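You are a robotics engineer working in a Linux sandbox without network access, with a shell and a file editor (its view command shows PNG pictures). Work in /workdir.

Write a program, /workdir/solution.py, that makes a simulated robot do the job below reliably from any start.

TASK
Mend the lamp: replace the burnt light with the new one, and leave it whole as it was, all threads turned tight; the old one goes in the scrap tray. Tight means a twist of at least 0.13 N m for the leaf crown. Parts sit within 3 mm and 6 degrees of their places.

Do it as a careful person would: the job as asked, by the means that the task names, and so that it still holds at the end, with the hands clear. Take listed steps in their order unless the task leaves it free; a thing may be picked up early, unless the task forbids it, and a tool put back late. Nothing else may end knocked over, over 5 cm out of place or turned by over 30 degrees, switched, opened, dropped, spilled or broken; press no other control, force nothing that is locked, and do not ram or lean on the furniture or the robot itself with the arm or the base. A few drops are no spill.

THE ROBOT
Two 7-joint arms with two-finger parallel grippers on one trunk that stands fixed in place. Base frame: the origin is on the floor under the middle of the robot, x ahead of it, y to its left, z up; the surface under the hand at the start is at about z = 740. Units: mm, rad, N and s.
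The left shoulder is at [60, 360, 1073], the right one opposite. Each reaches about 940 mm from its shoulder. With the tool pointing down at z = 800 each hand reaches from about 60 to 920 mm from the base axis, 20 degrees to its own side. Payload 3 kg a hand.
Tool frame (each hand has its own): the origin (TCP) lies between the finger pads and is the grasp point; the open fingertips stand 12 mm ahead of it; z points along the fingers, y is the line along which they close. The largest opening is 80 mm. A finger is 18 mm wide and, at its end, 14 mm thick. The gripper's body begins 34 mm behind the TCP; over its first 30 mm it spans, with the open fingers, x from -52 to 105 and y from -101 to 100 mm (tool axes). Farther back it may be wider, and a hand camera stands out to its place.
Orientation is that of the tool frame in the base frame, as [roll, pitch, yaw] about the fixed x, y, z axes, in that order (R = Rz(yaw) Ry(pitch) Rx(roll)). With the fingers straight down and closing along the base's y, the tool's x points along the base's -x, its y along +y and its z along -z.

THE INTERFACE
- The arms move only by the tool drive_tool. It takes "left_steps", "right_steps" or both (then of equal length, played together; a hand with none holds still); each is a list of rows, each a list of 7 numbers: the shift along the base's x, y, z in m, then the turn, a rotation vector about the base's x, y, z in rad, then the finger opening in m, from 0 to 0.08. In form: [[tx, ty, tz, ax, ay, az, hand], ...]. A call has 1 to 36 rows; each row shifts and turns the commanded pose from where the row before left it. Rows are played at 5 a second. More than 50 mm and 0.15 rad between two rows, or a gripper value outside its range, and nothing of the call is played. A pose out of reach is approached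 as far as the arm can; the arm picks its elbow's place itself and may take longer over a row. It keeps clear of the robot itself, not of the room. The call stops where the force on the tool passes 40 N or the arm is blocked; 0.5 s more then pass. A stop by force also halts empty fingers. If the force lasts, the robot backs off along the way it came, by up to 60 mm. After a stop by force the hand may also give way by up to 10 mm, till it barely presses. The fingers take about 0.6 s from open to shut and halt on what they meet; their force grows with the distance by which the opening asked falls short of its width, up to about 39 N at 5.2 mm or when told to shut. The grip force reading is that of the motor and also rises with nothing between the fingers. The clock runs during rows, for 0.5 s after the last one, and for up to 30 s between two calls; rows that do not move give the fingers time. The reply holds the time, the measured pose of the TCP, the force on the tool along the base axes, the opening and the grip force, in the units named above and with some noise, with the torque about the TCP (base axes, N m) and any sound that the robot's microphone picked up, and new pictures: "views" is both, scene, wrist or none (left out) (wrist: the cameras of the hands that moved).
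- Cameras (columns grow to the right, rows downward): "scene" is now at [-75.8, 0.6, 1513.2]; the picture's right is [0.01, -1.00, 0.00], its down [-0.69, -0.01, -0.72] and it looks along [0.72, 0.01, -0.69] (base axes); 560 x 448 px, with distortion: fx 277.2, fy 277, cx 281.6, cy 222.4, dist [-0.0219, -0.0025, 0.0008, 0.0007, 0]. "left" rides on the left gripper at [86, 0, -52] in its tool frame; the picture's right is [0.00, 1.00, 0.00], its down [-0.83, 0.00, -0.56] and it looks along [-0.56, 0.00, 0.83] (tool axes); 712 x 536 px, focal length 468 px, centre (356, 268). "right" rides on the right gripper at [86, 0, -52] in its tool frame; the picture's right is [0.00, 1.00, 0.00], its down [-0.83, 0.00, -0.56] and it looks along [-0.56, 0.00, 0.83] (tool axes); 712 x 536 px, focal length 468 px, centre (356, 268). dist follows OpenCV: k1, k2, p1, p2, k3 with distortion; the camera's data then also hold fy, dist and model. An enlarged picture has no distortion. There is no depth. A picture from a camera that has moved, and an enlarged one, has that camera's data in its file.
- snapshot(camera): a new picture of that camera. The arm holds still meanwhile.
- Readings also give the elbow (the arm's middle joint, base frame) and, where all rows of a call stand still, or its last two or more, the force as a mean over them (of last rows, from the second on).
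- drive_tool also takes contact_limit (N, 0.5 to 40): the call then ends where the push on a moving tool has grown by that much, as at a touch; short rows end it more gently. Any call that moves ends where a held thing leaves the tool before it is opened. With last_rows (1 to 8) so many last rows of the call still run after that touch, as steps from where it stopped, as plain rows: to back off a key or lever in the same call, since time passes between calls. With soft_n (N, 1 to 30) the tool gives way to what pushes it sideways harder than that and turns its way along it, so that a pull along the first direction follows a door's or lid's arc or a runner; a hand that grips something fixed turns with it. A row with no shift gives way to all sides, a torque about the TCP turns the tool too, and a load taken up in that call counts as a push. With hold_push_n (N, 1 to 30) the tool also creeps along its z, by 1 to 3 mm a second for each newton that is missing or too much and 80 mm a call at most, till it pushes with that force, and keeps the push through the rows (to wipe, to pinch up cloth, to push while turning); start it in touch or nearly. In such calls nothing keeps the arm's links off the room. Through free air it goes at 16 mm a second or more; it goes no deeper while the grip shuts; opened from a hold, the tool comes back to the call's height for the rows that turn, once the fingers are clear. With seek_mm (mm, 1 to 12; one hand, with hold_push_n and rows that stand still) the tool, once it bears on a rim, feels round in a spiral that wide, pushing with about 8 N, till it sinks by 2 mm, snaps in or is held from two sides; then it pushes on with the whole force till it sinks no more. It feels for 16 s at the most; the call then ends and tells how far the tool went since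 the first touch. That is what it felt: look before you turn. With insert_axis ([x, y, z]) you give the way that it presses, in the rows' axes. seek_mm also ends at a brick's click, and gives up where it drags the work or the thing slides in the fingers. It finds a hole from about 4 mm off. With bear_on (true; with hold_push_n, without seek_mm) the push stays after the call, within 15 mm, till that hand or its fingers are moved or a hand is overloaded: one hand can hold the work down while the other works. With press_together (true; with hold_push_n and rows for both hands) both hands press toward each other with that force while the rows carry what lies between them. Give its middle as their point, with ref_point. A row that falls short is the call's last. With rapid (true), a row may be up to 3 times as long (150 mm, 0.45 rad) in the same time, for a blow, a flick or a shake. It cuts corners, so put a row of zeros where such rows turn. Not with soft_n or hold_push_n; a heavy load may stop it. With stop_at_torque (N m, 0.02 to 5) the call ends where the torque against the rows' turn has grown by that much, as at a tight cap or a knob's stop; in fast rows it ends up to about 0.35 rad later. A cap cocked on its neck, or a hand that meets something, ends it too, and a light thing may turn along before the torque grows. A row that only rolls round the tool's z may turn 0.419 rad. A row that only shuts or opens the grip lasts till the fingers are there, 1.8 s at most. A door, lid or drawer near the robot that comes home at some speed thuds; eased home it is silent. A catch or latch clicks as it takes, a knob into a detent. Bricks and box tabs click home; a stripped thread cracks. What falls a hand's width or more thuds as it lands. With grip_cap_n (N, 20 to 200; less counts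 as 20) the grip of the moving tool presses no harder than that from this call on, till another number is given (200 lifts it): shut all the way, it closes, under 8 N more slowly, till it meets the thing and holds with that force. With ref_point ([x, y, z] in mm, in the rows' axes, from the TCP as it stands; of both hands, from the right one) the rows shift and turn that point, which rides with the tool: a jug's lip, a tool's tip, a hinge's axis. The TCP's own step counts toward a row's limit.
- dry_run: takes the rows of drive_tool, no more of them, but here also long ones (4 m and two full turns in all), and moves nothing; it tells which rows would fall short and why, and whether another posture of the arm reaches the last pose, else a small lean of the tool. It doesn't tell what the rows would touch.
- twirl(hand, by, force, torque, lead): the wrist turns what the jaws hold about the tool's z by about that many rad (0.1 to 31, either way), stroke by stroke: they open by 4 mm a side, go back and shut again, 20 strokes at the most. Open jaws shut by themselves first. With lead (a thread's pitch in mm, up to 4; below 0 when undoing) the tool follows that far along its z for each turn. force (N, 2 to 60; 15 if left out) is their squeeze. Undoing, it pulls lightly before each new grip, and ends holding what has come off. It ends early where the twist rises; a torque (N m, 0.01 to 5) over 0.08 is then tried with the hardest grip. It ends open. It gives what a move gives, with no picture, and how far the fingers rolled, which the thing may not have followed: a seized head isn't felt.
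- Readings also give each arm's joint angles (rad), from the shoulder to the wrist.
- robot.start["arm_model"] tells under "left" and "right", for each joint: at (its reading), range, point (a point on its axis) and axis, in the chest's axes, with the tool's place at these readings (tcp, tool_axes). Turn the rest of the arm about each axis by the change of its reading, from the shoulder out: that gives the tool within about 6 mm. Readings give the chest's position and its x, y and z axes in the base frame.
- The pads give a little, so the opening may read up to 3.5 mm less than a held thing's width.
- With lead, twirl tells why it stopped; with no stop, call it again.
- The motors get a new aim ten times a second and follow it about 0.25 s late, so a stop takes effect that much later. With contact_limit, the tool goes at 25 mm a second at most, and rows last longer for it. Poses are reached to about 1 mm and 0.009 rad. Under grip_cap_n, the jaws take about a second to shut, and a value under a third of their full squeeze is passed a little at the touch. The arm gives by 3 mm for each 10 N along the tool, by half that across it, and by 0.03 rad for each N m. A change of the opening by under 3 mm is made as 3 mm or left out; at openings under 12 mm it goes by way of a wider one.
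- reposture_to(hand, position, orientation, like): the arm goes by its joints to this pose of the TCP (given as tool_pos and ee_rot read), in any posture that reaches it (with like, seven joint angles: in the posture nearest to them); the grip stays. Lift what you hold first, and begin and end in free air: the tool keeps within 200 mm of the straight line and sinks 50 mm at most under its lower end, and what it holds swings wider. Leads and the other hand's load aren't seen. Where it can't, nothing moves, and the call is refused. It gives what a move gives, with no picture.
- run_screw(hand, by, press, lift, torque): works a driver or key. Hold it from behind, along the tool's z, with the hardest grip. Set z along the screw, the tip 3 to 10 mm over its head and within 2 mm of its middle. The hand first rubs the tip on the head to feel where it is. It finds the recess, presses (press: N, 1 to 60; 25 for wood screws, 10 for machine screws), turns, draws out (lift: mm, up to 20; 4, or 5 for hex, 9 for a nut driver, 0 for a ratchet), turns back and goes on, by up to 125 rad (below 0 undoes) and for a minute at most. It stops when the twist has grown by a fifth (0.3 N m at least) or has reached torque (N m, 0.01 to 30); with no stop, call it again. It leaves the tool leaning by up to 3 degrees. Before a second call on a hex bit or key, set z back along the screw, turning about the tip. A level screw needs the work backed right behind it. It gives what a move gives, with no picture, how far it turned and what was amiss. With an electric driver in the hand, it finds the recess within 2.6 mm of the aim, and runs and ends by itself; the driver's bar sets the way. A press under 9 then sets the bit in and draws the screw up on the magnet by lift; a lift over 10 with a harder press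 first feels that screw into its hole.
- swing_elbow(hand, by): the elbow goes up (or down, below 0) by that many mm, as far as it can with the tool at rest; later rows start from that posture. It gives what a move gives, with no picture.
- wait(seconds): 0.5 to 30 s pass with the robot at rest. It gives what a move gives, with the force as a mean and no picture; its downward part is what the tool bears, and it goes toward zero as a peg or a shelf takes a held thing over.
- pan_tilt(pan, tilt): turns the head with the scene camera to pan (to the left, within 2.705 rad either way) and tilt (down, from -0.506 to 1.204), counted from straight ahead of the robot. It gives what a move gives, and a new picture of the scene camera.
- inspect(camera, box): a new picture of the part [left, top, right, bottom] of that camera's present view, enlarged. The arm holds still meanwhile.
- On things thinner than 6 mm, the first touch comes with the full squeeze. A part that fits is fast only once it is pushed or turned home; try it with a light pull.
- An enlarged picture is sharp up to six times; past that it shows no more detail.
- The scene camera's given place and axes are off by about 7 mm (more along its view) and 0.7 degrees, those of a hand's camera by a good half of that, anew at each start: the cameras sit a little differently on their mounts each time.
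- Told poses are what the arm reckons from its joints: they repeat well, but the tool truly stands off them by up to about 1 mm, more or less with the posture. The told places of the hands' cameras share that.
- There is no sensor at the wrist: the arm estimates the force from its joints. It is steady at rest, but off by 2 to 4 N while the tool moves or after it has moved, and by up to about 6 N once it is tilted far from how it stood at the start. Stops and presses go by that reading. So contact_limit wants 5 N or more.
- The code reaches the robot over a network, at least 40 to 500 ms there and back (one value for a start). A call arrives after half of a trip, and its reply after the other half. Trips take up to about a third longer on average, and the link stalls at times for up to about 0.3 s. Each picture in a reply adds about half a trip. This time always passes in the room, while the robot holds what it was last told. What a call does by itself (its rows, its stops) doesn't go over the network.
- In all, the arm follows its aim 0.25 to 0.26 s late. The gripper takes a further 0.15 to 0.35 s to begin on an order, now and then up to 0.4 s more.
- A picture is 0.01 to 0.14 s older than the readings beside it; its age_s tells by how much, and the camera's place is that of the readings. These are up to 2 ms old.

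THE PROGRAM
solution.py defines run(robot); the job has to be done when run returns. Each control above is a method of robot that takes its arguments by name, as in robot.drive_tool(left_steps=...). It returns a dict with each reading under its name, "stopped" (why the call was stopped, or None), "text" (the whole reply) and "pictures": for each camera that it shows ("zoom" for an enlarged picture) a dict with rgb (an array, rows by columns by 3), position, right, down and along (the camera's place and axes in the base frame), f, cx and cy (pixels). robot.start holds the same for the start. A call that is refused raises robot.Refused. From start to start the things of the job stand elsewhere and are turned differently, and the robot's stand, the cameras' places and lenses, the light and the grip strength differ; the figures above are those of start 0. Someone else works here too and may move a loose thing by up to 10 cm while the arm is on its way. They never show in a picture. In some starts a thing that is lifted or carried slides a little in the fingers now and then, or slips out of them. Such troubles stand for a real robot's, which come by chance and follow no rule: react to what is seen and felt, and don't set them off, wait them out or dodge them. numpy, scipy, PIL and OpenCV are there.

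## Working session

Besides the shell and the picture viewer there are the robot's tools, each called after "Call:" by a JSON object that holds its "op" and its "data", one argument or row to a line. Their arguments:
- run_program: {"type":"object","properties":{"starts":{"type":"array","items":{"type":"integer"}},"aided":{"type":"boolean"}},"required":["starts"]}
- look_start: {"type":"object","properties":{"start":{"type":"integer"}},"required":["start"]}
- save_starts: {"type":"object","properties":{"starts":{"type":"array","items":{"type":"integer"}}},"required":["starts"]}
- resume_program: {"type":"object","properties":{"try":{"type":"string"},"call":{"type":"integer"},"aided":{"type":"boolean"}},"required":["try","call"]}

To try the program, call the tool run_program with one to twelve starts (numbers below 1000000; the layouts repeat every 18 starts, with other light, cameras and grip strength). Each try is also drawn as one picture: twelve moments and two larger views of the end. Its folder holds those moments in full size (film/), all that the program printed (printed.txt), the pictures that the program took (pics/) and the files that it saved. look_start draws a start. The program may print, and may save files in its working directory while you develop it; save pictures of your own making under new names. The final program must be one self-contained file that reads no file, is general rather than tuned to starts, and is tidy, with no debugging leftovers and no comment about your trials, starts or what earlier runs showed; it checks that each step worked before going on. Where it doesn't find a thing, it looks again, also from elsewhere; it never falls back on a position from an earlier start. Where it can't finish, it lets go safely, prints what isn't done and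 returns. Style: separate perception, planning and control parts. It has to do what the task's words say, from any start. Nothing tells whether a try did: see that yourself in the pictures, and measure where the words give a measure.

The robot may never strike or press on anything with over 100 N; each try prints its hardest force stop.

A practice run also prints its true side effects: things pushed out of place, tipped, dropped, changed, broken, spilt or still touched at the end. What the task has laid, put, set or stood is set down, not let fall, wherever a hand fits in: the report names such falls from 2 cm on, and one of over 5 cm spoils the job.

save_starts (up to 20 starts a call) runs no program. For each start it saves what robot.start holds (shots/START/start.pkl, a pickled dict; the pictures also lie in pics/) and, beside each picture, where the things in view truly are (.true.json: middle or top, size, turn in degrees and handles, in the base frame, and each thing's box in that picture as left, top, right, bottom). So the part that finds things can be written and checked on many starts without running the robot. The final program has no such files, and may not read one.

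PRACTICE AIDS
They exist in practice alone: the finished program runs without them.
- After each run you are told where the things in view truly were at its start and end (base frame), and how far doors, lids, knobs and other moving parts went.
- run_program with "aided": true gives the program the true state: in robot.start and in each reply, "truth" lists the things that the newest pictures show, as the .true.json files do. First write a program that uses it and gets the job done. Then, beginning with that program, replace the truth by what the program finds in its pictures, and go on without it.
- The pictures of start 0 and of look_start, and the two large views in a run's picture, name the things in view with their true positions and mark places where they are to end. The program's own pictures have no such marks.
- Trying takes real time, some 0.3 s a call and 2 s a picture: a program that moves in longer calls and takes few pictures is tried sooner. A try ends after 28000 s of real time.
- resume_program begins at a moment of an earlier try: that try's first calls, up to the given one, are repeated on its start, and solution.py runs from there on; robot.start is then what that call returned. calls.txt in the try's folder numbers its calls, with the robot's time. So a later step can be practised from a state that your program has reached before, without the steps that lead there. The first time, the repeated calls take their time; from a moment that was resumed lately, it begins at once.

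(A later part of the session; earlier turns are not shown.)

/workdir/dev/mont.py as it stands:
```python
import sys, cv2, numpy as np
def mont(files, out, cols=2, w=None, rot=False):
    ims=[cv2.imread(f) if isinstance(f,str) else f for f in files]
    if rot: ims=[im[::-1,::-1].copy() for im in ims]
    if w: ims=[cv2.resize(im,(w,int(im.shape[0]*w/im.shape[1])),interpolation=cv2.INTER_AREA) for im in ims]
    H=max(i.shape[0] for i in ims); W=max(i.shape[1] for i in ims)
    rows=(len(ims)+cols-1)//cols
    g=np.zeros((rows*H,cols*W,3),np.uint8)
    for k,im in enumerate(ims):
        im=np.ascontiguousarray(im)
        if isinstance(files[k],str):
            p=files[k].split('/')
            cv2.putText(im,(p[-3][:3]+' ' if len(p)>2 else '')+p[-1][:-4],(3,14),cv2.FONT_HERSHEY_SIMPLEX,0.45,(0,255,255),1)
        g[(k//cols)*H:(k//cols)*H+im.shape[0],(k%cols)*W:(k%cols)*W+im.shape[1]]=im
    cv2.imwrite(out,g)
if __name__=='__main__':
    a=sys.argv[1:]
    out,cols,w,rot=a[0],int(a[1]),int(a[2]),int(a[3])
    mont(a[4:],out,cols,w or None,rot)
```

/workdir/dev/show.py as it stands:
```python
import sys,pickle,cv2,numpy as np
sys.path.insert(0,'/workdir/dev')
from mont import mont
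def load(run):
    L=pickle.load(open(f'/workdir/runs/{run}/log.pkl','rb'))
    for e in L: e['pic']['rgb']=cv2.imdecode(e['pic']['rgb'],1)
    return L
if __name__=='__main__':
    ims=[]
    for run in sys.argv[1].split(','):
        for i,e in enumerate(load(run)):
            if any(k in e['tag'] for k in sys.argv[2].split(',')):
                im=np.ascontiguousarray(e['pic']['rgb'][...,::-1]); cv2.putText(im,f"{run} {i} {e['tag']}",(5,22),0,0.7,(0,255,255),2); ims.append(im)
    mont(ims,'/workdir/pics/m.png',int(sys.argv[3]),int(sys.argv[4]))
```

```bash
cd /workdir && python3 dev/show.py 009_start8 "hover,lifted" 4 480 && cat dev/slides.py && ls runs/009_start8 runs/009_start8/film && cat runs/009_start8/log.txt | cut -c1-220 | head -150
```

```text
import sys,glob,pickle,numpy as np
for f in sorted(glob.glob(f'runs/{sys.argv[1]}*/log.pkl')):
    L=pickle.load(open(f,'rb')); ref=None; out=[]
    for e in L:
        k,_,name=e['tag'].partition(' ')
        t=[t for t in e['truth'] or [] if t['name']==name and 'centre' in t]
        if not t: continue
        rel=e['R'].T@(np.array(t[0]['centre'])-e['p'])
        if k in('shut','off'): ref=rel if e['gap']>20 else None
        elif k in('lifted','carried','over') and ref is not None:
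            if np.linalg.norm(rel-ref)>1.8 or t[0]['tilt']>2: out.append((e['tag'],(e['R']@(rel-ref)).round().tolist(),t[0]['tilt'],e['gap']))
    print(f.split('/')[1],out)
runs/009_start8:
calls.txt
film
film.png
log.pkl
log.txt
pics
printed.txt
solution.py

runs/009_start8/film:
00_0s.png
01_27s.png
02_48s.png
03_80s.png
04_101s.png
05_128s.png
06_152s.png
07_196s.png
08_239s.png
09_298s.png
10_350s.png
11_433s.png
2.4 r go [429.2, -430.5, 1080.2, -3.145, -0.001] F [0.3, 0.5, 1.3] M [-0.01, 0.05, -0.03] gap 80.1 0.1 
4.6 l go [549.5, 189.9, 1000.9, 2.806, 0.002] F [0.3, -1.2, 2.2] M [0.2, 0.09, -0.11] gap 80.1 0.1 
6.9 l  [549.7, 189.9, 999.7, 1.237, 0.002] F [0.6, 0.5, 1.2] M [0.02, 0.19, -0.11] gap 80.1 0.1 
8.4 l  [549.6, 189.7, 999.7, -0.346, 0.005] F [-0.4, 0.0, 2.9] M [-0.01, 0.09, -0.21] gap 80.1 0.0 
10.6 l go [550.0, 300.3, 980.6, -0.328, 0.637] F [1.1, 0.4, 2.3] M [0.26, 0.26, -0.13] gap 80.1 0.0 
13.5 l go [570.0, 78.0, 980.4, -0.332, 0.637] F [-0.6, 0.6, 1.9] M [0.11, 0.06, -0.16] gap 80.1 0.1 
15.6 l go [636.1, 161.8, 920.6, -0.534, 0.002] F [-1.4, -0.9, 1.2] M [0.17, -0.11, -0.02] gap 50.0 0.0 
17.6 l go [634.2, 160.0, 864.6, -0.532, 0.002] F [0.0, -1.3, 2.5] M [0.18, -0.02, -0.1] gap 50.0 0.1 
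18.3 l settle [634.1, 160.1, 865.9, -0.532, 0.004] F [0.3, -1.1, 1.8] M [0.06, 0.1, -0.04] gap 50.0 0.1 
19.1 l settle [635.4, 159.9, 865.8, -0.532, 0.004] F [-0.3, -1.0, 1.4] M [0.02, 0.02, -0.01] gap 50.0 0.0 
23.1 l stroke [634.8, 159.3, 867.1, 4.27, 0.002] F [-4.5, 1.0, 1.6] M [0.01, -0.34, -0.17] gap 26.7 34.1 
26.7 l back [635.2, 159.2, 867.4, -0.546, 0.002] F [0.3, -1.1, 1.6] M [0.13, 0.17, -0.01] gap 39.8 0.0 
30.4 l stroke [634.8, 159.6, 868.5, 4.269, 0.0] F [-0.6, 0.4, 1.4] M [0.17, -0.11, -0.21] gap 26.5 34.2 
34.0 l back [635.6, 159.5, 868.7, -0.541, -0.004] F [1.7, 0.1, 2.3] M [-0.11, 0.08, -0.04] gap 39.6 0.0 
37.6 l stroke [635.2, 159.8, 869.7, 4.266, -0.002] F [0.4, 1.8, 1.9] M [-0.03, -0.07, -0.09] gap 26.2 33.8 
41.2 l back [635.7, 159.9, 869.6, -0.543, -0.005] F [1.0, -1.1, 1.6] M [0.03, -0.03, 0.11] gap 40.1 0.0 
44.8 l stroke [634.7, 159.4, 870.8, 4.271, -0.002] F [-3.2, 1.6, 0.9] M [-0.12, 0.02, -0.07] gap 26.2 34.1 
48.3 l back [635.6, 159.5, 871.5, -0.541, 0.0] F [0.8, -1.8, 1.9] M [0.19, 0.0, 0.0] gap 40.1 0.1 
51.9 l stroke [634.9, 159.7, 872.2, 4.269, -0.0] F [-0.4, -0.5, 2.5] M [0.25, -0.25, 0.07] gap 26.7 33.7 
55.5 l back [635.1, 159.6, 872.3, -0.541, 0.004] F [-0.2, -0.7, 1.7] M [0.15, -0.18, 0.01] gap 39.8 0.1 
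59.1 l stroke [635.3, 159.4, 873.3, 4.271, -0.003] F [-0.4, 1.0, 2.6] M [-0.08, -0.02, -0.16] gap 26.9 33.7 
62.5 l back [635.7, 159.1, 873.7, -0.541, -0.004] F [-0.5, 0.0, 2.0] M [-0.04, -0.08, -0.14] gap 40.0 0.1 
   T leaf crown [635.0, 159.0, 875.0] 123.0 0 [853.0, 898.0]
73.2 l twirl [634.9, 159.1, 879.2, 4.881, -0.002] F [0.8, 0.3, 0.7] M [0.01, -0.08, -0.01] gap 27.0 30.1 ['fingers rolled: -5.411', 'strokes: 2', 'stopped: it has come off its thread and is still held']
74.0 l grip [634.9, 159.2, 879.1, 4.881, -0.002] F [0.7, 0.3, 0.7] M [0.03, -0.09, 0.01] gap 27.0 30.5 
   T leaf crown [635.0, 159.0, 881.0] 73.0 0 [858.0, 903.0]
75.3 l shift [635.1, 159.0, 894.3, 4.881, -0.002] F [-0.5, -0.3, 0.0] M [-0.15, -0.16, -0.19] gap 27.0 30.7 
80.0 l go [493.6, 273.0, 770.4, 2.808, 0.002] F [-0.6, -2.1, 1.7] M [0.02, -0.2, 0.07] gap 27.0 30.4 
   T leaf crown [494.0, 272.0, 772.0] -46.0 0 [749.0, 794.0]
81.0 l settle [494.8, 272.9, 771.1, 2.808, 0.002] F [-0.9, -2.3, 1.5] M [0.25, -0.19, -0.03] gap 27.0 30.2 
81.8 l settle [494.6, 272.1, 771.1, 2.808, 0.002] F [-1.3, -1.4, 1.3] M [0.05, -0.11, -0.1] gap 27.0 30.4 
82.6 l settle [493.5, 272.0, 770.7, 2.808, 0.002] F [-1.0, -1.5, 1.0] M [0.11, -0.14, -0.09] gap 27.0 30.6 
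83.4 l settle [493.6, 273.0, 771.7, 2.808, 0.002] F [-1.1, -1.6, 0.4] M [0.1, -0.11, -0.03] gap 27.0 30.6 
86.0 l touch [494.9, 273.0, 760.8, 2.808, 0.002] F [0.0, 0.4, 4.2] M [-0.06, 0.0, -0.05] gap 27.0 30.2 ["stopped in row 9 (left hand): the force on the tool changed by as much as was asked; the commanded pose now lies on
87.2 l grip [494.9, 273.0, 760.8, 2.808, 0.002] F [-0.1, 0.2, 4.4] M [-0.05, 0.01, -0.05] gap 43.0 0.2 
88.2 l shift [494.3, 273.0, 810.9, 2.808, -0.0] F [0.1, -0.1, 0.5] M [0.17, 0.05, -0.01] gap 43.0 0.1 
   T leaf crown [496.0, 272.0, 762.0] -46.0 0 [740.0, 785.0]
94.5 l go [633.2, 160.0, 903.4, -0.336, 0.64] F [0.0, 1.0, 3.0] M [0.21, 0.14, -0.14] gap 66.0 0.2 
   T brass collar [635.0, 159.0, 842.0] -90.0 0 [835.0, 849.0]
97.5 l go [634.3, 160.1, 852.5, -0.334, 0.641] F [-0.1, 0.6, 2.7] M [0.07, 0.19, -0.07] gap 66.0 0.2 
99.4 l grip [634.3, 160.2, 852.5, -0.333, 0.639] F [-0.2, 0.7, 2.7] M [0.07, 0.16, -0.1] gap 44.9 34.2 
   T brass collar [635.0, 159.0, 842.0] -90.0 0 [835.0, 849.0]
101.1 l shift [634.5, 160.3, 887.5, -0.333, 0.639] F [0.2, 0.4, -1.9] M [0.08, 0.16, -0.18] gap 44.9 33.9 
   T brass collar [635.0, 159.0, 877.0] -90.0 0 [870.0, 884.0]
104.6 l go [574.3, 381.2, 767.7, -0.333, 0.641] F [-1.4, 0.7, 0.4] M [0.14, 0.14, -0.02] gap 41.1 32.7 
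   T brass collar [575.0, 380.0, 749.0] -96.0 4 [741.0, 758.0]
105.5 l settle [574.1, 382.4, 767.5, -0.334, 0.639] F [-1.3, 1.1, 0.6] M [0.14, 0.14, -0.1] gap 41.1 32.2 
106.9 l touch [574.1, 382.0, 765.4, -0.334, 0.639] F [-1.9, 1.8, 1.6] M [0.1, -0.07, -0.21] gap 41.1 32.5 ["stopped in row 4 (left hand): the force on the tool changed by as much as was asked; the commanded pose now lies
108.1 l grip [574.1, 381.9, 765.4, -0.334, 0.639] F [-1.8, 1.7, 2.5] M [0.1, -0.1, -0.19] gap 58.1 0.0 
109.1 l shift [573.6, 382.5, 815.1, -0.333, 0.637] F [0.3, 1.1, 0.4] M [0.04, -0.02, -0.22] gap 58.1 0.1 
   T brass collar [575.0, 382.0, 747.0] -96.0 0 [740.0, 754.0]
112.9 l go [632.9, 160.6, 880.6, -0.331, 0.642] F [-0.2, 0.8, 3.4] M [0.15, 0.35, 0.07] gap 78.2 0.2 
   T citrine shade [637.0, 159.0, 804.0] -92.0 0 [768.0, 840.0]
115.8 l go [633.3, 160.7, 825.7, -0.34, 0.642] F [1.3, 0.1, 3.1] M [0.24, 0.33, -0.18] gap 78.2 0.0 
117.7 l grip [633.3, 160.6, 825.8, -0.338, 0.642] F [1.3, 0.1, 3.1] M [0.23, 0.32, -0.16] gap 54.2 34.0 
   T citrine shade [637.0, 159.0, 804.0] -92.0 0 [768.0, 840.0]
121.0 l shift [632.4, 160.9, 927.1, -0.339, 0.642] F [1.4, 1.1, -0.5] M [-0.09, 0.18, -0.09] gap 54.2 34.4 
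   T citrine shade [636.0, 159.0, 905.0] -92.0 0 [869.0, 941.0]
123.2 l go [680.5, 325.3, 808.4, -0.337, 0.642] F [0.0, 1.6, 0.9] M [-0.02, 0.23, -0.02] gap 54.2 33.9 
   T citrine shade [684.0, 323.0, 786.0] -92.0 0 [750.0, 822.0]
124.2 l settle [679.6, 323.9, 807.2, -0.336, 0.641] F [-0.5, 1.1, 1.9] M [0.06, 0.03, -0.14] gap 54.2 33.8 
125.0 l settle [679.6, 324.6, 807.8, -0.336, 0.641] F [-0.5, 1.1, 2.1] M [0.02, 0.14, -0.12] gap 54.2 34.2 
127.6 l touch [680.1, 324.6, 798.0, -0.337, 0.641] F [-0.3, 1.4, 3.3] M [0.07, 0.25, -0.16] gap 54.2 34.1 ["stopped in row 9 (left hand): the force on the tool changed by as much as was asked; the commanded pose now lies
128.8 l grip [680.0, 324.5, 798.0, -0.337, 0.641] F [0.2, 1.2, 3.2] M [0.1, 0.23, -0.16] gap 70.4 0.1 
129.8 l shift [679.5, 324.4, 848.0, -0.337, 0.641] F [0.2, 1.4, 0.6] M [0.1, 0.04, -0.05] gap 70.4 0.1 
   T citrine shade [684.0, 323.0, 776.0] -92.0 0 [740.0, 812.0]
132.1 l go [632.4, 160.6, 879.7, -0.337, 0.641] F [0.5, 1.7, 2.2] M [0.09, 0.18, 0.04] gap 58.3 0.1 
   T frosted diffuser [635.0, 159.0, 798.0] -94.0 0 [768.0, 829.0]
135.1 l go [632.9, 160.7, 826.7, -0.33, 0.642] F [-0.6, 0.2, 2.7] M [0.15, 0.29, 0.19] gap 58.3 0.1 
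135.9 l settle [631.6, 160.7, 826.9, -0.331, 0.642] F [0.2, 0.1, 2.5] M [0.2, 0.22, 0.1] gap 58.3 0.0 
136.7 l settle [631.6, 160.7, 826.8, -0.331, 0.64] F [0.2, 0.1, 2.5] M [0.2, 0.23, 0.1] gap 58.3 0.1 
137.5 l settle [632.8, 160.6, 827.8, -0.331, 0.64] F [-0.6, -0.3, 1.5] M [0.14, 0.1, 0.08] gap 58.3 0.2 
138.3 l settle [632.8, 162.0, 826.9, -0.331, 0.642] F [-1.2, 0.0, 1.9] M [0.21, -0.02, -0.04] gap 58.3 0.1 
140.4 l grip [632.8, 162.0, 826.9, -0.331, 0.64] F [-1.2, 0.0, 1.9] M [0.22, -0.02, -0.04] gap 33.3 33.9 
   T frosted diffuser [636.0, 160.0, 799.0] -95.0 0 [768.0, 829.0]
143.7 l shift [632.2, 161.6, 929.1, -0.331, 0.64] F [-0.7, 1.1, 1.6] M [0.12, -0.04, -0.14] gap 33.3 33.8 
   T frosted diffuser [635.0, 160.0, 901.0] -95.0 0 [870.0, 931.0]
146.7 l go [678.5, 473.9, 807.9, -0.332, 0.642] F [-0.9, 0.9, 2.4] M [0.04, 0.04, -0.04] gap 33.3 34.3 
   T frosted diffuser [682.0, 472.0, 779.0] -95.0 0 [749.0, 810.0]
147.6 l settle [677.7, 474.7, 808.6, -0.33, 0.64] F [-0.2, 0.4, 2.7] M [0.2, 0.06, -0.18] gap 33.3 34.3 
150.2 l touch [677.9, 474.9, 798.9, -0.33, 0.642] F [0.5, 1.5, 3.3] M [0.05, 0.35, -0.25] gap 33.3 33.8 ["stopped in row 9 (left hand): the force on the tool changed by as much as was asked; the commanded pose now lies o
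151.2 l grip [677.9, 475.0, 798.9, -0.33, 0.642] F [0.5, 1.5, 3.2] M [0.06, 0.36, -0.25] gap 50.3 0.1 
152.2 l shift [678.2, 474.2, 849.1, -0.329, 0.64] F [1.2, 1.0, 0.8] M [0.04, 0.26, -0.3] gap 50.3 0.1 
   T frosted diffuser [682.0, 473.0, 770.0] -95.0 0 [740.0, 801.0]
pair (1.0, array([6.37212181e+02, 1.62026390e+02, 7.85000000e+02, 3.88318531e+00,
       7.20000000e-01]), array([6.43150171e+02, 1.03727674e+02, 7.82000000e+02, 7.41592654e-01,
       8.00000000e-01]), np.float64(105.17836767687083), np.float64(144.46102678458317), np.float64(1.1599610855378621), np.float64(0.34348309906755126), 0, -1)
160.4 l go [636.0, 161.2, 879.6, 3.881, 0.723] F [-0.1, -0.6, 2.1] M [0.19, -0.24, 0.2] gap 50.3 0.0 
165.0 l go [637.8, 160.9, 784.4, 3.881, 0.715] F [-1.1, -0.9, 1.5] M [0.12, -0.25, 0.12] gap 50.3 0.1 
165.8 l settle [637.8, 162.2, 784.5, 3.88, 0.714] F [-0.7, -1.5, 1.8] M [0.19, -0.27, 0.09] gap 50.3 0.0 
166.6 l settle [637.0, 162.2, 785.9, 3.882, 0.714] F [-0.1, -0.8, 1.2] M [0.14, -0.16, 0.19] gap 50.3 0.0 
174.9 r go [502.8, -193.6, 1020.4, 0.741, 0.801] F [1.7, -1.3, -0.4] M [0.23, 0.02, 0.01] gap 80.1 0.0 
178.5 r go [576.1, 42.6, 842.6, 0.742, 0.801] F [-0.7, 0.8, 0.1] M [0.11, -0.22, -0.24] gap 80.1 0.0 
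181.3 r go [643.0, 103.9, 789.4, 0.744, 0.804] F [-0.2, -1.5, 0.7] M [0.26, -0.06, 0.03] gap 80.1 0.1 
183.9 r shift [643.8, 104.4, 782.6, 0.744, 0.804] F [0.5, -0.6, 1.0] M [0.29, 0.1, 0.04] gap 80.1 0.0 ["stopped in row 8 (right hand): the force on the tool changed by as much as was asked; the commanded pose now lies on
186.1 r bear [646.3, 109.8, 781.7, 0.769, 0.813] F [-11.5, -14.0, 16.4] M [0.84, 0.41, 0.81] gap 80.1 0.1 ['right_still pressing with: 25']
188.0 l grip [636.5, 161.8, 786.1, 3.882, 0.712] F [0.7, -1.8, 1.8] M [0.13, -0.17, 0.13] gap 26.2 33.9 ['right_still pressing with: 25']
   T marble lamp foot [636.0, 161.0, 800.0] -90.0 0 [740.0, 859.0]
   T burnt light [636.0, 161.0, 776.0] -90.0 0 [768.0, 784.0]
189.3 l pull [636.5, 161.8, 786.1, 3.883, 0.714] F [-1.7, 0.7, 1.0] M [0.12, -0.18, 0.18] gap 26.2 33.7 ['right_still pressing with: 25']
     holder [646.3, 109.9, 781.6] [-11.7, -14.2, 16.5]
190.5 l pull [636.5, 161.8, 786.1, 3.884, 0.714] F [-1.2, 1.8, -3.0] M [0.08, -0.18, 0.2] gap 26.2 33.9 ['right_still pressing with: 25']
     holder [646.3, 109.9, 781.6] [-11.8, -14.3, 16.6]
191.7 l pull [636.5, 161.8, 786.1, 3.884, 0.714] F [-0.3, 2.2, -6.3] M [0.06, -0.18, 0.21] gap 26.2 33.9 ['right_still pressing with: 25']
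     holder [646.3, 109.8, 781.6] [-11.8, -14.4, 16.8]
192.9 l pull [637.2, 162.2, 790.8, 3.881, 0.71] F [-2.6, 2.0, -5.0] M [0.06, -0.3, 0.0] gap 26.2 34.3 ['right_still pressing with: 25', 'heard: pop']
     holder [646.6, 110.4, 781.5] [-11.9, -12.9, 18.2]
   T marble lamp foot [636.0, 161.0, 800.0] -90.0 0 [740.0, 859.0]
   T burnt light [637.0, 161.0, 781.0] -91.0 0 [773.0, 788.0]
194.4 l shift [637.3, 161.7, 801.4, 3.881, 0.714] F [-1.5, -0.5, 2.2] M [0.14, -0.3, -0.03] gap 26.2 34.8 ['stops so far: 1, the hardest at 40 N', 'stopped in row 3 (right hand): the force on the tool passed its limit at
196.4 r go [577.7, 44.2, 841.0, 0.738, 0.801] F [1.4, -0.7, -0.8] M [0.2, -0.04, -0.03] gap 80.1 0.1 ['stops so far: 1, the hardest at 40 N']
200.8 r go [432.0, -429.5, 1080.6, 0.741, 0.801] F [0.7, -1.3, 0.1] M [0.18, -0.06, -0.05] gap 80.1 0.1 ['stops so far: 1, the hardest at 40 N']
203.5 l shift [637.2, 161.7, 886.7, 3.882, 0.712] F [-0.7, -1.1, 0.0] M [0.32, -0.11, -0.06] gap 26.2 33.8 ['stops so far: 1, the hardest at 40 N']
   T marble lamp foot [636.0, 161.0, 800.0] -90.0 0 [740.0, 859.0]
   T burnt light [637.0, 161.0, 876.0] -91.0 0 [868.0, 884.0]
211.2 l go [600.1, -65.7, 887.3, -0.671, 0.714] F [-0.4, 1.4, 0.5] M [0.15, 0.09, 0.04] gap 26.0 33.8 ['stops so far: 1, the hardest at 40 N']
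   T scrap tray [598.0, -68.0, 751.0] 178.0 0 [740.0, 762.0]
212.8 l go [599.8, -66.4, 771.9, -0.671, 0.714] F [-1.1, 1.0, 2.2] M [0.1, 0.15, -0.04] gap 26.0 33.8 ['stops so far: 1, the hardest at 40 N']
   T burnt light [600.0, -68.0, 758.0] 7.0 1 [750.0, 766.0]
215.0 l touch [599.7, -66.4, 764.9, -0.671, 0.712] F [0.5, 0.6, 3.9] M [0.18, 0.45, 0.07] gap 26.0 33.8 ['stops so far: 1, the hardest at 40 N', "stopped in row 7 (left hand): the force on the tool changed by as much as 
216.2 l grip [599.7, -66.4, 764.9, -0.671, 0.712] F [0.5, 0.6, 3.6] M [0.19, 0.45, 0.07] gap 44.0 0.0 ['stops so far: 1, the hardest at 40 N']
217.2 l shift [599.8, -66.1, 815.2, -0.669, 0.71] F [-0.4, 1.2, 0.2] M [0.13, -0.07, -0.13] gap 44.0 0.1 ['stops so far: 1, the hardest at 40 N']
   T burnt light [600.0, -68.0, 752.0] 7.0 0 [744.0, 759.0]
219.7 l go [672.3, 40.8, 807.3, -0.338, 0.644] F [1.9, 1.5, 3.9] M [0.15, 0.49, -0.02] gap 52.0 0.0 ['stops so far: 1, the hardest at 40 N']
   T new light [675.0, 40.0, 748.0] -130.0 0 [740.0, 755.0]
222.7 l go [671.6, 41.0, 755.8, -0.337, 0.636] F [1.6, 1.3, 3.4] M [0.06, 0.48, -0.06] gap 52.0 0.0 ['stops so far: 1, the hardest at 40 N']
223.5 l settle [672.5, 41.1, 756.9, -0.337, 0.636] F [0.6, 1.1, 2.3] M [0.12, 0.35, -0.21] gap 52.0 0.1 ['stops so far: 1, the hardest at 40 N']
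225.3 l grip [672.5, 41.0, 756.9, -0.337, 0.636] F [0.6, 1.0, 2.3] M [0.11, 0.37, -0.19] gap 26.4 33.5 ['stops so far: 1, the hardest at 40 N']
   T new light [675.0, 39.0, 748.0] -130.0 0 [740.0, 755.0]
227.5 l shift [672.5, 40.7, 806.7, -0.337, 0.634] F [0.0, 0.8, 1.1] M [0.15, 0.0, -0.05] gap 26.4 34.3 ['stops so far: 1, the hardest at 40 N']
   T new light [675.0, 39.0, 797.0] -130.0 0 [790.0, 805.0]
229.6 l go [632.6, 161.1, 885.5, -0.338, 0.633] F [-0.1, -0.2, 2.3] M [0.2, 0.19, -0.04] gap 26.4 33.9 ['stops so far: 1, the hardest at 40 N']
   T new light [635.0, 160.0, 876.0] -130.0 1 [868.0, 884.0]
231.9 l enter [632.7, 161.2, 875.7, -0.339, 0.634] F [0.6, 0.3, 1.9] M [0.18, 0.16, -0.1] gap 26.4 33.7 ['stops so far: 1, the hardest at 40 N', "stopped in row 8 (left hand): the force on the tool changed by as much as 
239.0 l seat [632.8, 161.3, 786.2, -0.339, 0.634] F [0.2, 1.3, 4.8] M [0.04, 0.15, -0.09] gap 26.4 34.2 ['stops so far: 1, the hardest at 40 N', "stopped in row 32 (left hand): the force on the tool changed by as much as
   T new light [635.0, 160.0, 777.0] -129.0 0 [769.0, 785.0]
240.3 l push [632.8, 161.3, 786.1, -0.337, 0.634] F [0.3, 1.2, 6.8] M [0.04, 0.15, -0.09] gap 26.4 34.2 ['stops so far: 1, the hardest at 40 N']
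241.5 l push [632.9, 161.3, 786.1, -0.337, 0.635] F [0.1, 1.4, 8.8] M [0.04, 0.16, -0.09] gap 26.4 33.6 ['stops so far: 1, the hardest at 40 N']
242.7 l push [633.0, 161.3, 786.0, -0.337, 0.637] F [-0.3, 1.7, 10.7] M [0.04, 0.16, -0.09] gap 26.4 34.0 ['stops so far: 1, the hardest at 40 N']
243.9 l push [632.8, 161.3, 786.0, -0.337, 0.644] F [0.4, 1.7, 11.9] M [0.0, 0.17, -0.04] gap 26.4 34.1 ['stops so far: 1, the hardest at 40 N']
245.1 l push [633.1, 161.3, 785.9, -0.337, 0.644] F [-1.2, 2.2, 13.7] M [0.01, 0.18, -0.04] gap 26.4 33.7 ['stops so far: 1, the hardest at 40 N']
246.3 l push [633.0, 161.3, 785.8, -0.335, 0.646] F [-0.5, 2.1, 15.5] M [0.0, 0.15, -0.04] gap 26.4 34.2 ['stops so far: 1, the hardest at 40 N']
247.5 l push [632.7, 161.6, 785.2, -0.337, 0.646] F [-0.9, 3.5, 15.5] M [-0.04, 0.14, -0.21] gap 26.4 33.6 ['heard: snap', 'stops so far: 1, the hardest at 40 N']
248.7 l push [632.8, 161.6, 785.2, -0.34, 0.646] F [-3.9, 5.1, 18.4] M [0.02, 0.12, -0.31] gap 26.2 33.8 ['stops so far: 1, the hardest at 40 N']
249.8 l push [632.8, 161.6, 785.2, -0.342, 0.646] F [-4.2, 5.2, 20.1] M [0.06, 0.1, -0.35] gap 26.2 33.7 ['stops so far: 1, the hardest at 40 N']
   T new light [635.0, 160.0, 776.0] -129.0 0 [768.0, 784.0]
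250.8 l go [632.8, 161.5, 785.2, -0.341, 0.639] F [-1.7, 5.3, 20.2] M [0.09, 0.11, -0.41] gap 26.2 33.6 ['stops so far: 1, the hardest at 40 N']
252.4 l grip [633.9, 161.7, 785.1, -0.342, 0.639] F [-0.9, 1.2, 3.0] M [-0.1, 0.27, -0.16] gap 44.2 0.1 ['stops so far: 1, the hardest at 40 N']
254.4 l go [632.0, 160.7, 872.8, -0.327, 0.629] F [-0.2, 0.3, 0.4] M [0.32, 0.09, -0.21] gap 44.2 0.0 ['stops so far: 1, the hardest at 40 N']
   T new light [635.0, 160.0, 776.0] -129.0 0 [768.0, 783.0]
```

View /workdir/pics/m.png

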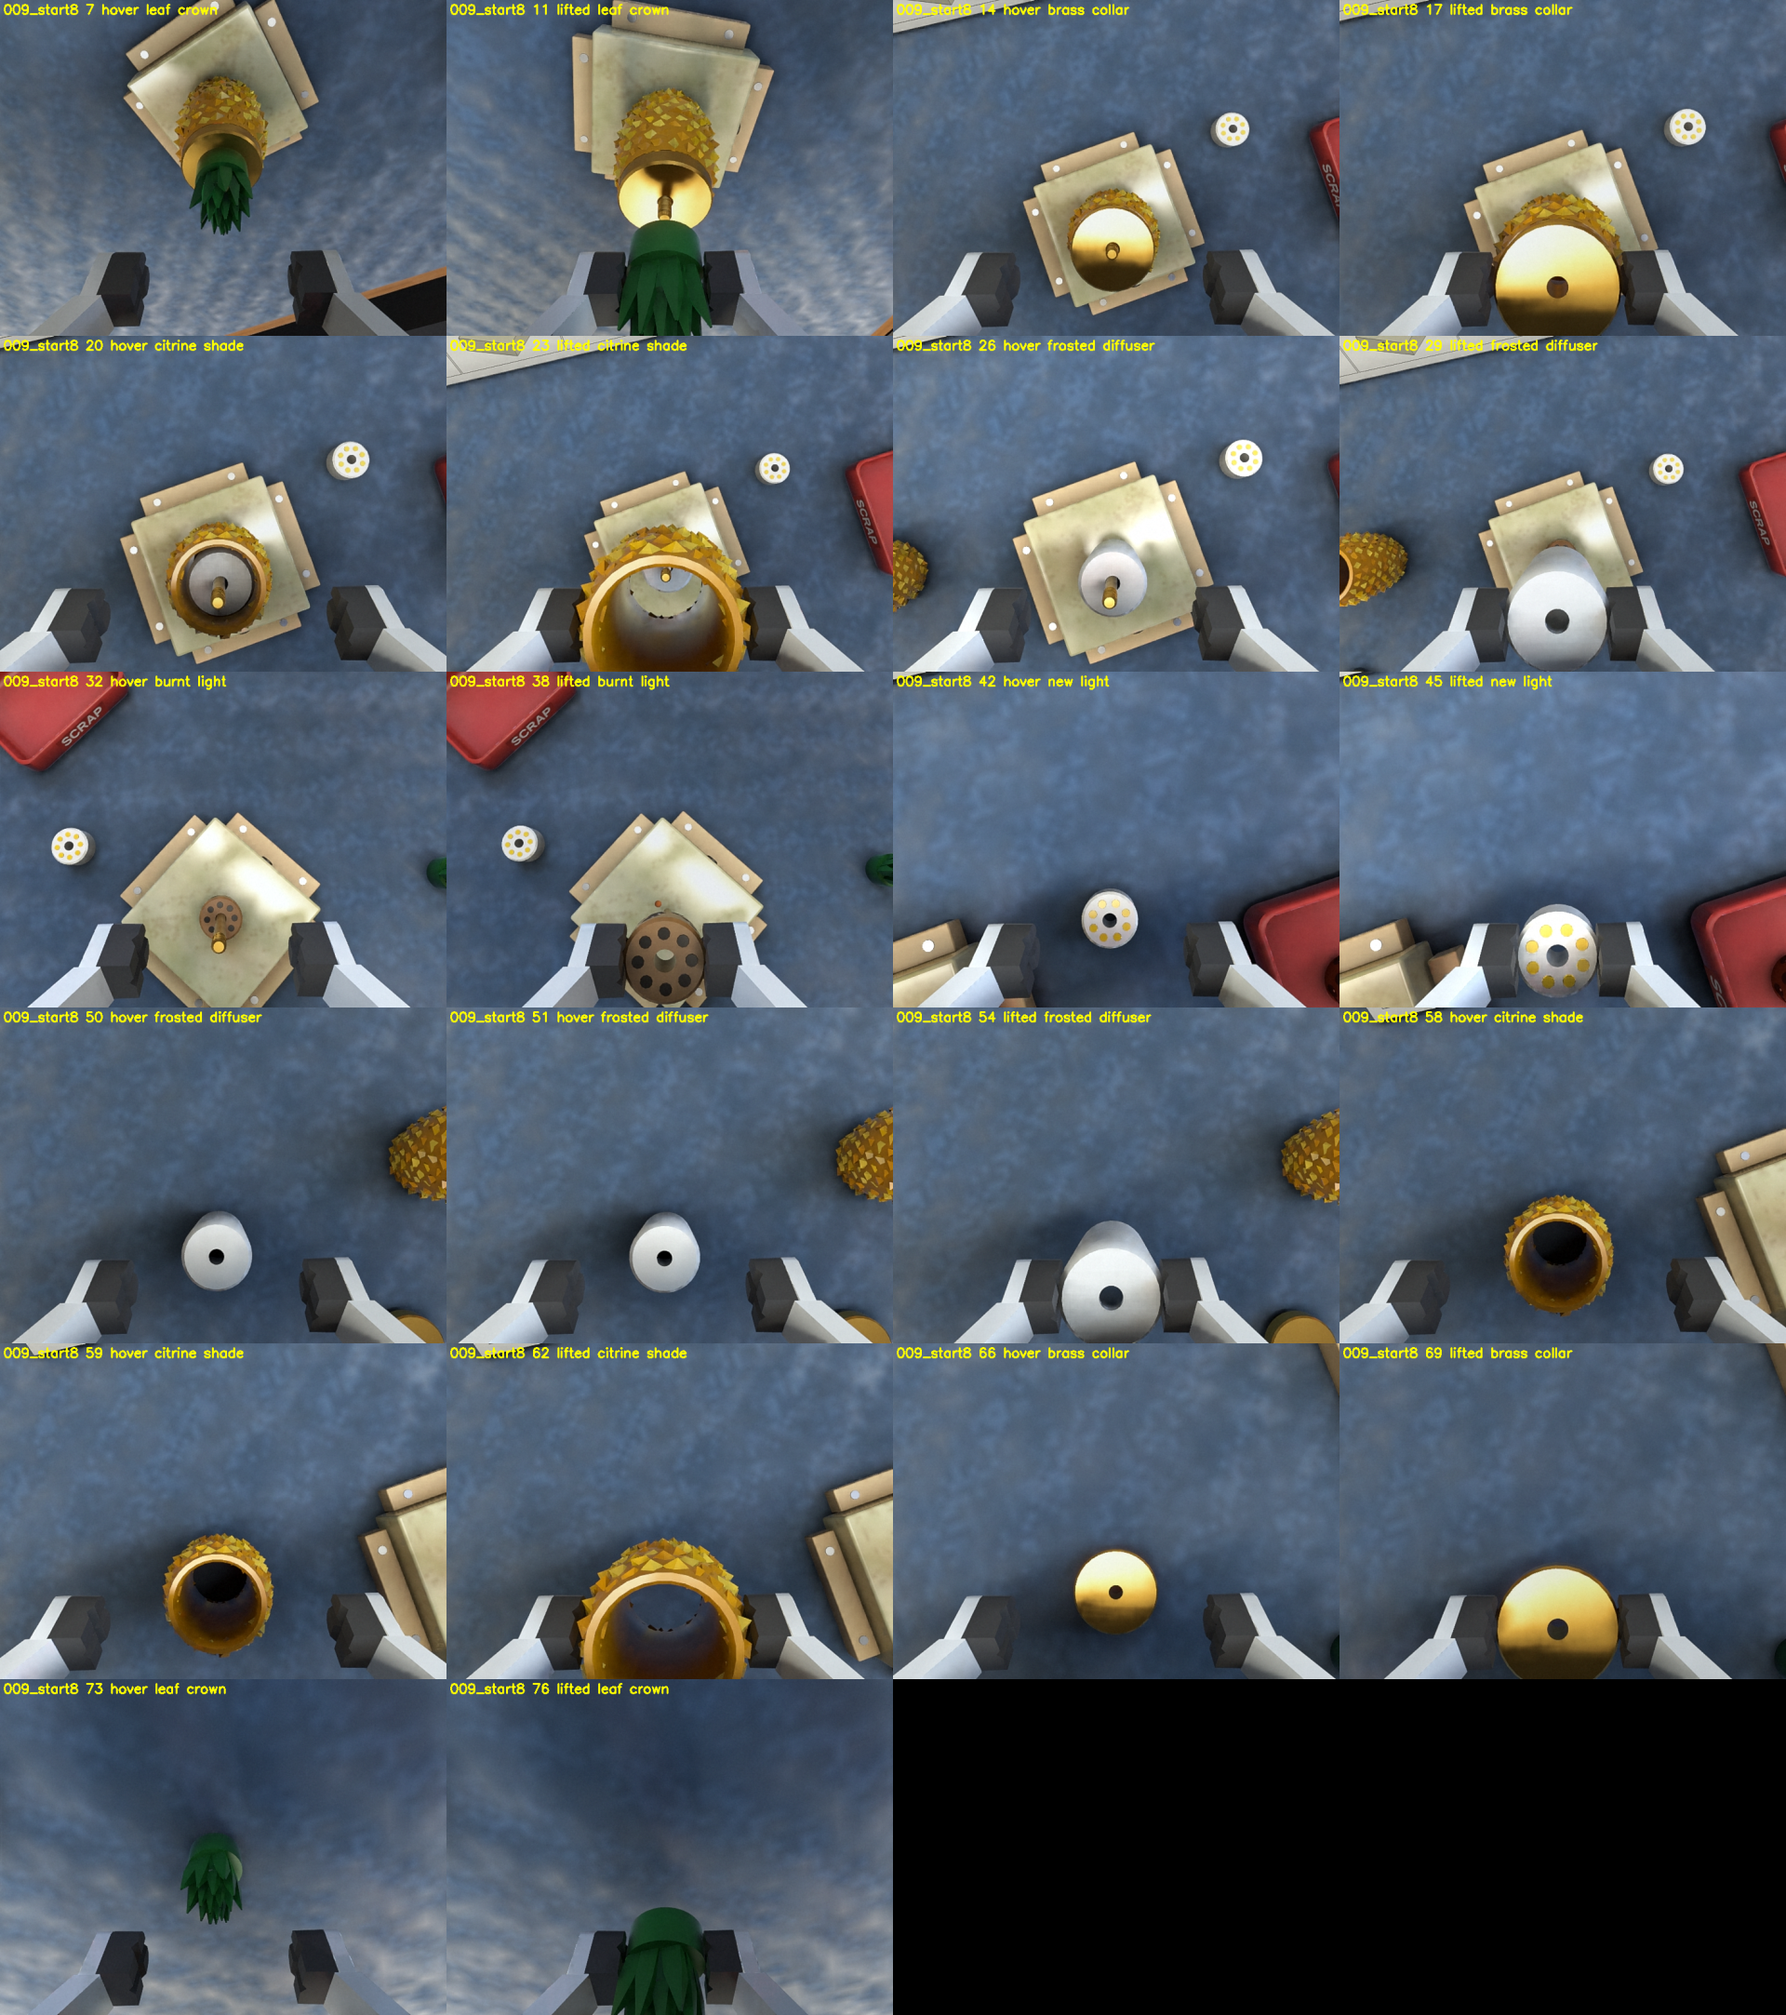

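View /workdir/start0/pics/000_scene.png

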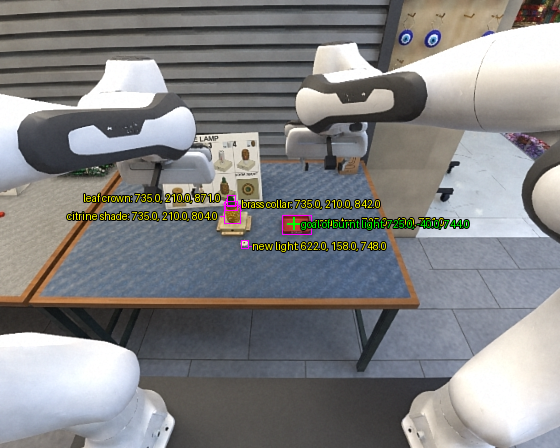

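```bash
cd /workdir && python3 dev/show.py 009_start8,009_start6 "lifted burnt,over new,down new,seated new" 4 480 && cat runs/009_start8/log.txt | cut -c1-200 | sed -n 150,260p | grep -v settle; cat shots/0/*.true.json | head -c 2500; ls shots/0 shots/0/pics
```

```text
   T new light [635.0, 160.0, 776.0] -129.0 0 [768.0, 783.0]
257.6 l go [677.8, 473.2, 849.0, -0.335, 0.639] F [0.8, 1.5, 3.4] M [0.15, 0.39, -0.12] gap 58.1 0.1 ['stops so far: 1, the hardest at 40 N']
   T frosted diffuser [682.0, 473.0, 770.0] -95.0 0 [740.0, 801.0]
MOVED frosted diffuser
259.4 l go [678.6, 473.9, 848.8, -0.336, 0.639] F [0.9, 0.0, 3.1] M [0.26, 0.17, -0.03] gap 58.1 0.0 ['stops so far: 1, the hardest at 40 N']
   T frosted diffuser [682.0, 473.0, 770.0] -95.0 0 [740.0, 801.0]
262.1 l go [680.3, 473.7, 798.3, -0.334, 0.637] F [-0.3, 1.0, 2.6] M [0.14, 0.23, -0.22] gap 58.1 0.0 ['stops so far: 1, the hardest at 40 N']
265.1 l grip [679.4, 473.4, 799.6, -0.336, 0.637] F [0.7, 1.3, 1.1] M [0.13, 0.21, -0.16] gap 33.3 33.8 ['stops so far: 1, the hardest at 40 N']
   T frosted diffuser [681.0, 473.0, 771.0] -95.0 0 [740.0, 801.0]
267.2 l shift [679.5, 473.5, 849.4, -0.334, 0.639] F [0.4, 0.5, 1.1] M [0.15, 0.04, -0.04] gap 33.3 33.9 ['stops so far: 1, the hardest at 40 N']
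   T frosted diffuser [681.0, 473.0, 820.0] -95.0 0 [789.0, 851.0]
270.2 l go [632.4, 161.0, 926.6, -0.336, 0.642] F [0.4, 1.8, 2.5] M [0.03, 0.26, -0.16] gap 33.2 33.6 ['stops so far: 1, the hardest at 40 N']
   T frosted diffuser [634.0, 159.0, 895.0] -96.0 1 [864.0, 925.0]
274.3 l enter [632.1, 159.5, 910.1, -0.336, 0.642] F [0.5, 1.3, 2.1] M [-0.02, 0.0, -0.04] gap 33.2 33.8 ['stops so far: 1, the hardest at 40 N']
278.5 l seat [632.0, 160.1, 865.0, -0.335, 0.646] F [-0.4, 0.7, 4.6] M [0.17, 0.32, 0.04] gap 33.2 34.0 ['stops so far: 1, the hardest at 40 N', "stopped in row 18 (left hand): the force on the tool c
   T frosted diffuser [633.0, 159.0, 832.0] -96.0 0 [801.0, 862.0]
279.9 l grip [632.1, 160.0, 865.1, -0.335, 0.637] F [0.3, -0.1, 3.7] M [0.17, 0.23, 0.07] gap 50.2 0.2 ['stops so far: 1, the hardest at 40 N']
281.3 l go [632.1, 160.4, 914.4, -0.334, 0.637] F [0.2, -0.1, 0.7] M [0.13, 0.0, -0.04] gap 50.2 0.0 ['stops so far: 1, the hardest at 40 N']
   T frosted diffuser [636.0, 161.0, 832.0] -96.0 8 [798.0, 865.0]
283.4 l go [680.3, 324.8, 849.0, -0.338, 0.649] F [0.8, 0.1, 2.8] M [0.25, 0.28, 0.0] gap 78.2 0.1 ['stops so far: 1, the hardest at 40 N']
   T citrine shade [684.0, 323.0, 776.0] -92.0 0 [740.0, 812.0]
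MOVED citrine shade
285.2 l go [682.3, 323.0, 848.1, -0.334, 0.633] F [0.8, 0.8, 2.3] M [0.18, 0.24, -0.1] gap 78.2 0.0 ['stops so far: 1, the hardest at 40 N']
   T citrine shade [684.0, 323.0, 776.0] -92.0 0 [740.0, 812.0]
288.1 l go [681.9, 324.4, 796.9, -0.333, 0.642] F [0.6, -0.1, 4.5] M [0.25, 0.26, -0.03] gap 78.2 0.1 ['stops so far: 1, the hardest at 40 N']
290.8 l grip [682.1, 323.4, 798.0, -0.332, 0.642] F [-0.1, 0.4, 2.8] M [0.11, 0.19, -0.08] gap 54.2 33.7 ['stops so far: 1, the hardest at 40 N']
   T citrine shade [683.0, 323.0, 776.0] -93.0 0 [740.0, 812.0]
293.0 l shift [682.5, 323.9, 847.1, -0.331, 0.642] F [0.6, 0.1, 0.3] M [0.22, 0.16, -0.02] gap 54.2 34.1 ['stops so far: 1, the hardest at 40 N']
   T citrine shade [684.0, 323.0, 825.0] -93.0 0 [789.0, 862.0]
295.3 l go [633.2, 160.2, 926.7, -0.332, 0.639] F [0.7, 0.9, 1.3] M [0.17, 0.11, -0.07] gap 54.2 34.4 ['stops so far: 1, the hardest at 40 N']
   T citrine shade [634.0, 159.0, 905.0] -93.0 1 [869.0, 941.0]
297.9 l enter [633.0, 160.2, 908.1, -0.334, 0.639] F [0.5, 0.7, 2.5] M [0.17, 0.33, -0.23] gap 54.2 34.2 ['stops so far: 1, the hardest at 40 N']
304.3 l seat [633.3, 159.6, 830.4, -0.333, 0.642] F [-0.2, 0.4, 4.0] M [0.31, 0.28, 0.0] gap 54.2 34.2 ['stops so far: 1, the hardest at 40 N', "stopped in row 29 (left hand): the force on the tool ch
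   T citrine shade [635.0, 158.0, 808.0] -93.0 2 [771.0, 846.0]
305.7 l grip [633.3, 159.6, 830.4, -0.333, 0.642] F [0.1, 0.4, 4.1] M [0.31, 0.31, -0.02] gap 70.2 0.0 ['stops so far: 1, the hardest at 40 N']
307.1 l go [632.8, 159.5, 880.8, -0.332, 0.644] F [0.0, -0.6, 2.6] M [0.07, 0.15, -0.09] gap 70.2 0.0 ['stops so far: 1, the hardest at 40 N']
   T citrine shade [636.0, 158.0, 804.0] -93.0 0 [768.0, 840.0]
310.0 l go [574.0, 384.1, 808.9, -0.342, 0.635] F [0.4, 1.3, 2.8] M [0.13, 0.25, -0.21] gap 66.1 0.1 ['stops so far: 1, the hardest at 40 N']
   T brass collar [575.0, 382.0, 747.0] -96.0 0 [740.0, 754.0]
313.1 l go [575.1, 381.1, 758.0, -0.338, 0.63] F [-1.5, 1.5, 3.6] M [0.2, 0.14, -0.11] gap 66.1 0.1 ['stops so far: 1, the hardest at 40 N']
316.1 l grip [574.0, 381.9, 758.0, -0.338, 0.634] F [0.4, 1.3, 2.1] M [0.04, 0.18, -0.2] gap 41.7 34.2 ['stops so far: 1, the hardest at 40 N']
   T brass collar [575.0, 381.0, 747.0] -96.0 0 [740.0, 754.0]
318.3 l shift [572.9, 380.7, 806.4, -0.331, 0.637] F [0.1, -0.2, -0.7] M [0.34, 0.08, -0.11] gap 41.7 34.2 ['stops so far: 1, the hardest at 40 N']
   T brass collar [573.0, 380.0, 793.0] -96.0 0 [786.0, 800.0]
320.9 l go [633.9, 160.6, 886.6, -0.34, 0.639] F [0.7, 1.3, 0.4] M [-0.02, 0.07, -0.13] gap 41.7 34.2 ['stops so far: 1, the hardest at 40 N']
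   T brass collar [634.0, 160.0, 873.0] -96.0 0 [866.0, 880.0]
325.8 l enter [634.5, 160.4, 867.9, -0.338, 0.637] F [-0.6, 0.3, 3.8] M [0.29, 0.28, -0.1] gap 41.7 34.1 ['stops so far: 1, the hardest at 40 N']
327.8 l seat [634.5, 160.3, 855.4, -0.337, 0.639] F [0.3, 0.9, 3.4] M [0.28, 0.24, -0.06] gap 41.7 34.4 ['stops so far: 1, the hardest at 40 N', "stopped in row 6 (left hand): the force on the tool ch
   T brass collar [635.0, 159.0, 842.0] -96.0 0 [835.0, 849.0]
329.2 l grip [634.0, 160.4, 855.2, -0.337, 0.639] F [0.3, 0.8, 3.3] M [0.3, 0.29, -0.16] gap 57.6 0.0 ['stops so far: 1, the hardest at 40 N']
330.6 l go [633.5, 159.9, 905.0, -0.338, 0.637] F [0.0, 0.5, 0.7] M [0.07, 0.1, -0.07] gap 57.6 0.1 ['stops so far: 1, the hardest at 40 N']
   T brass collar [635.0, 159.0, 842.0] -96.0 0 [835.0, 849.0]
338.6 l go [497.5, 268.1, 930.6, 4.239, 0.019] F [0.9, -1.0, 1.7] M [0.14, -0.02, -0.13] gap 50.7 0.1 ['stops so far: 1, the hardest at 40 N']
340.0 l go [493.6, 272.7, 806.8, 4.367, 0.002] F [-0.9, -1.2, 2.8] M [0.22, -0.01, -0.09] gap 50.7 0.0 ['stops so far: 1, the hardest at 40 N']
   T leaf crown [496.0, 272.0, 762.0] -46.0 0 [740.0, 785.0]
342.8 l go [494.1, 271.8, 757.5, 4.367, 0.0] F [-0.6, -0.9, 3.8] M [0.16, -0.23, -0.05] gap 50.7 0.0 ['stops so far: 1, the hardest at 40 N']
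347.5 l grip [494.7, 273.1, 756.8, 4.367, -0.0] F [0.4, -1.1, 3.2] M [0.13, -0.1, -0.19] gap 26.5 34.0 ['stops so far: 1, the hardest at 40 N']
   T leaf crown [495.0, 272.0, 763.0] -45.0 1 [740.0, 786.0]
349.6 l shift [494.2, 273.5, 806.4, 4.367, 0.0] F [0.2, -1.9, 0.2] M [0.37, -0.07, -0.09] gap 26.5 34.3 ['stops so far: 1, the hardest at 40 N']
   T leaf crown [494.0, 272.0, 812.0] -45.0 1 [789.0, 835.0]
352.0 l go [635.1, 159.7, 884.5, 4.367, 0.002] F [0.2, -1.6, 2.9] M [0.17, 0.02, 0.0] gap 26.5 33.7 ['stops so far: 1, the hardest at 40 N']
   T leaf crown [635.0, 160.0, 891.0] -45.0 1 [868.0, 914.0]
357.5 l enter [635.0, 160.8, 875.0, 4.367, 0.002] F [0.7, -1.1, 1.4] M [0.16, -0.03, -0.19] gap 26.5 34.3 ['stops so far: 1, the hardest at 40 N', "stopped in row 8 (left hand): the force on the tool 
   T leaf crown [635.0, 160.0, 881.0] -45.0 1 [858.0, 904.0]
362.7 l stroke [634.9, 160.8, 874.3, -0.433, 0.0] F [3.7, 0.5, 0.1] M [0.12, 0.0, -0.26] gap 26.5 33.7 ['stops so far: 1, the hardest at 40 N']
366.3 l back [634.9, 160.5, 874.3, 4.376, -0.004] F [1.0, -1.7, 2.4] M [0.31, 0.07, -0.03] gap 39.4 0.0 ['stops so far: 1, the hardest at 40 N']
369.9 l stroke [635.3, 160.4, 872.8, -0.443, 0.0] F [3.1, -0.5, 1.9] M [0.11, 0.06, -0.07] gap 27.0 34.0 ['stops so far: 1, the hardest at 40 N']
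373.3 l back [634.7, 159.6, 872.8, 4.37, -0.003] F [0.0, 0.4, 2.5] M [0.05, -0.09, -0.17] gap 40.0 0.0 ['stops so far: 1, the hardest at 40 N']
377.3 l stroke [635.4, 160.1, 871.7, -0.44, -0.0] F [2.8, -1.7, 2.5] M [0.11, -0.13, -0.1] gap 26.9 33.5 ['stops so far: 1, the hardest at 40 N']
380.9 l back [634.4, 159.8, 871.5, 4.369, -0.005] F [1.2, -0.7, 3.7] M [0.07, 0.03, -0.15] gap 40.0 0.0 ['stops so far: 1, the hardest at 40 N']
385.7 l stroke [635.1, 160.1, 870.4, -0.445, -0.001] F [4.4, -1.4, 3.4] M [0.18, 0.32, -0.08] gap 26.5 34.6 ['stops so far: 1, the hardest at 40 N']
389.4 l back [634.9, 160.7, 870.6, 4.368, -0.005] F [-0.8, -0.9, 3.3] M [0.2, -0.11, -0.12] gap 40.5 0.0 ['stops so far: 1, the hardest at 40 N']
391.8 l stroke [635.3, 160.3, 870.1, 3.166, -0.005] F [-0.8, 0.9, 2.1] M [-0.02, 0.02, -0.08] gap 26.0 34.2 ['stops so far: 1, the hardest at 40 N', 'stopped in row 6 (left hand): the torque grew by t
   T leaf crown [635.0, 159.0, 873.0] -134.0 0 [851.0, 896.0]
431.3 l twirl [634.7, 160.1, 868.2, 0.649, -0.003] F [1.6, -0.8, 3.3] M [0.28, 0.2, -0.18] gap 41.0 0.0 ['stops so far: 1, the hardest at 40 N', 'fingers rolled: 9.617', 'strokes: 5', 'stopped: the tw
   T citrine shade [635.0, 158.0, 804.0] -92.0 0 [768.0, 840.0]
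   T brass collar [634.0, 159.0, 842.0] -96.0 0 [835.0, 849.0]
   T new light [635.0, 159.0, 776.0] -129.0 0 [768.0, 783.0]
   T leaf crown [635.0, 159.0, 871.0] 22.0 0 [849.0, 894.0]
   T marble lamp foot [635.0, 159.0, 800.0] -90.0 0 [740.0, 859.0]
   T scrap tray [598.0, -68.0, 751.0] 178.0 0 [740.0, 762.0]
   T pineapple lamp leaflet [941.0, 173.0, 873.0] -96.0 0 [740.0, 1005.0]
   T frosted diffuser [636.0, 159.0, 798.0] -82.0 0 [768.0, 829.0]
   T burnt light [600.0, -68.0, 752.0] 7.0 0 [744.0, 759.0]
   T lamp box [1045.0, 590.0, 852.0] -93.0 0 [740.0, 965.0]
432.5 l shift [634.7, 159.7, 937.7, 0.649, -0.002] F [0.8, -0.4, 0.8] M [0.31, 0.09, 0.02] gap 60.0 0.0 ['stops so far: 1, the hardest at 40 N']
shots/0:
pics
start.pkl

shots/0/pics:
000_left.json
000_left.png
000_left.true.json
000_right.json
000_right.png
000_right.true.json
000_scene.json
000_scene.png
000_scene.true.jsoncat: 'shots/0/*.true.json': No such file or directory
```

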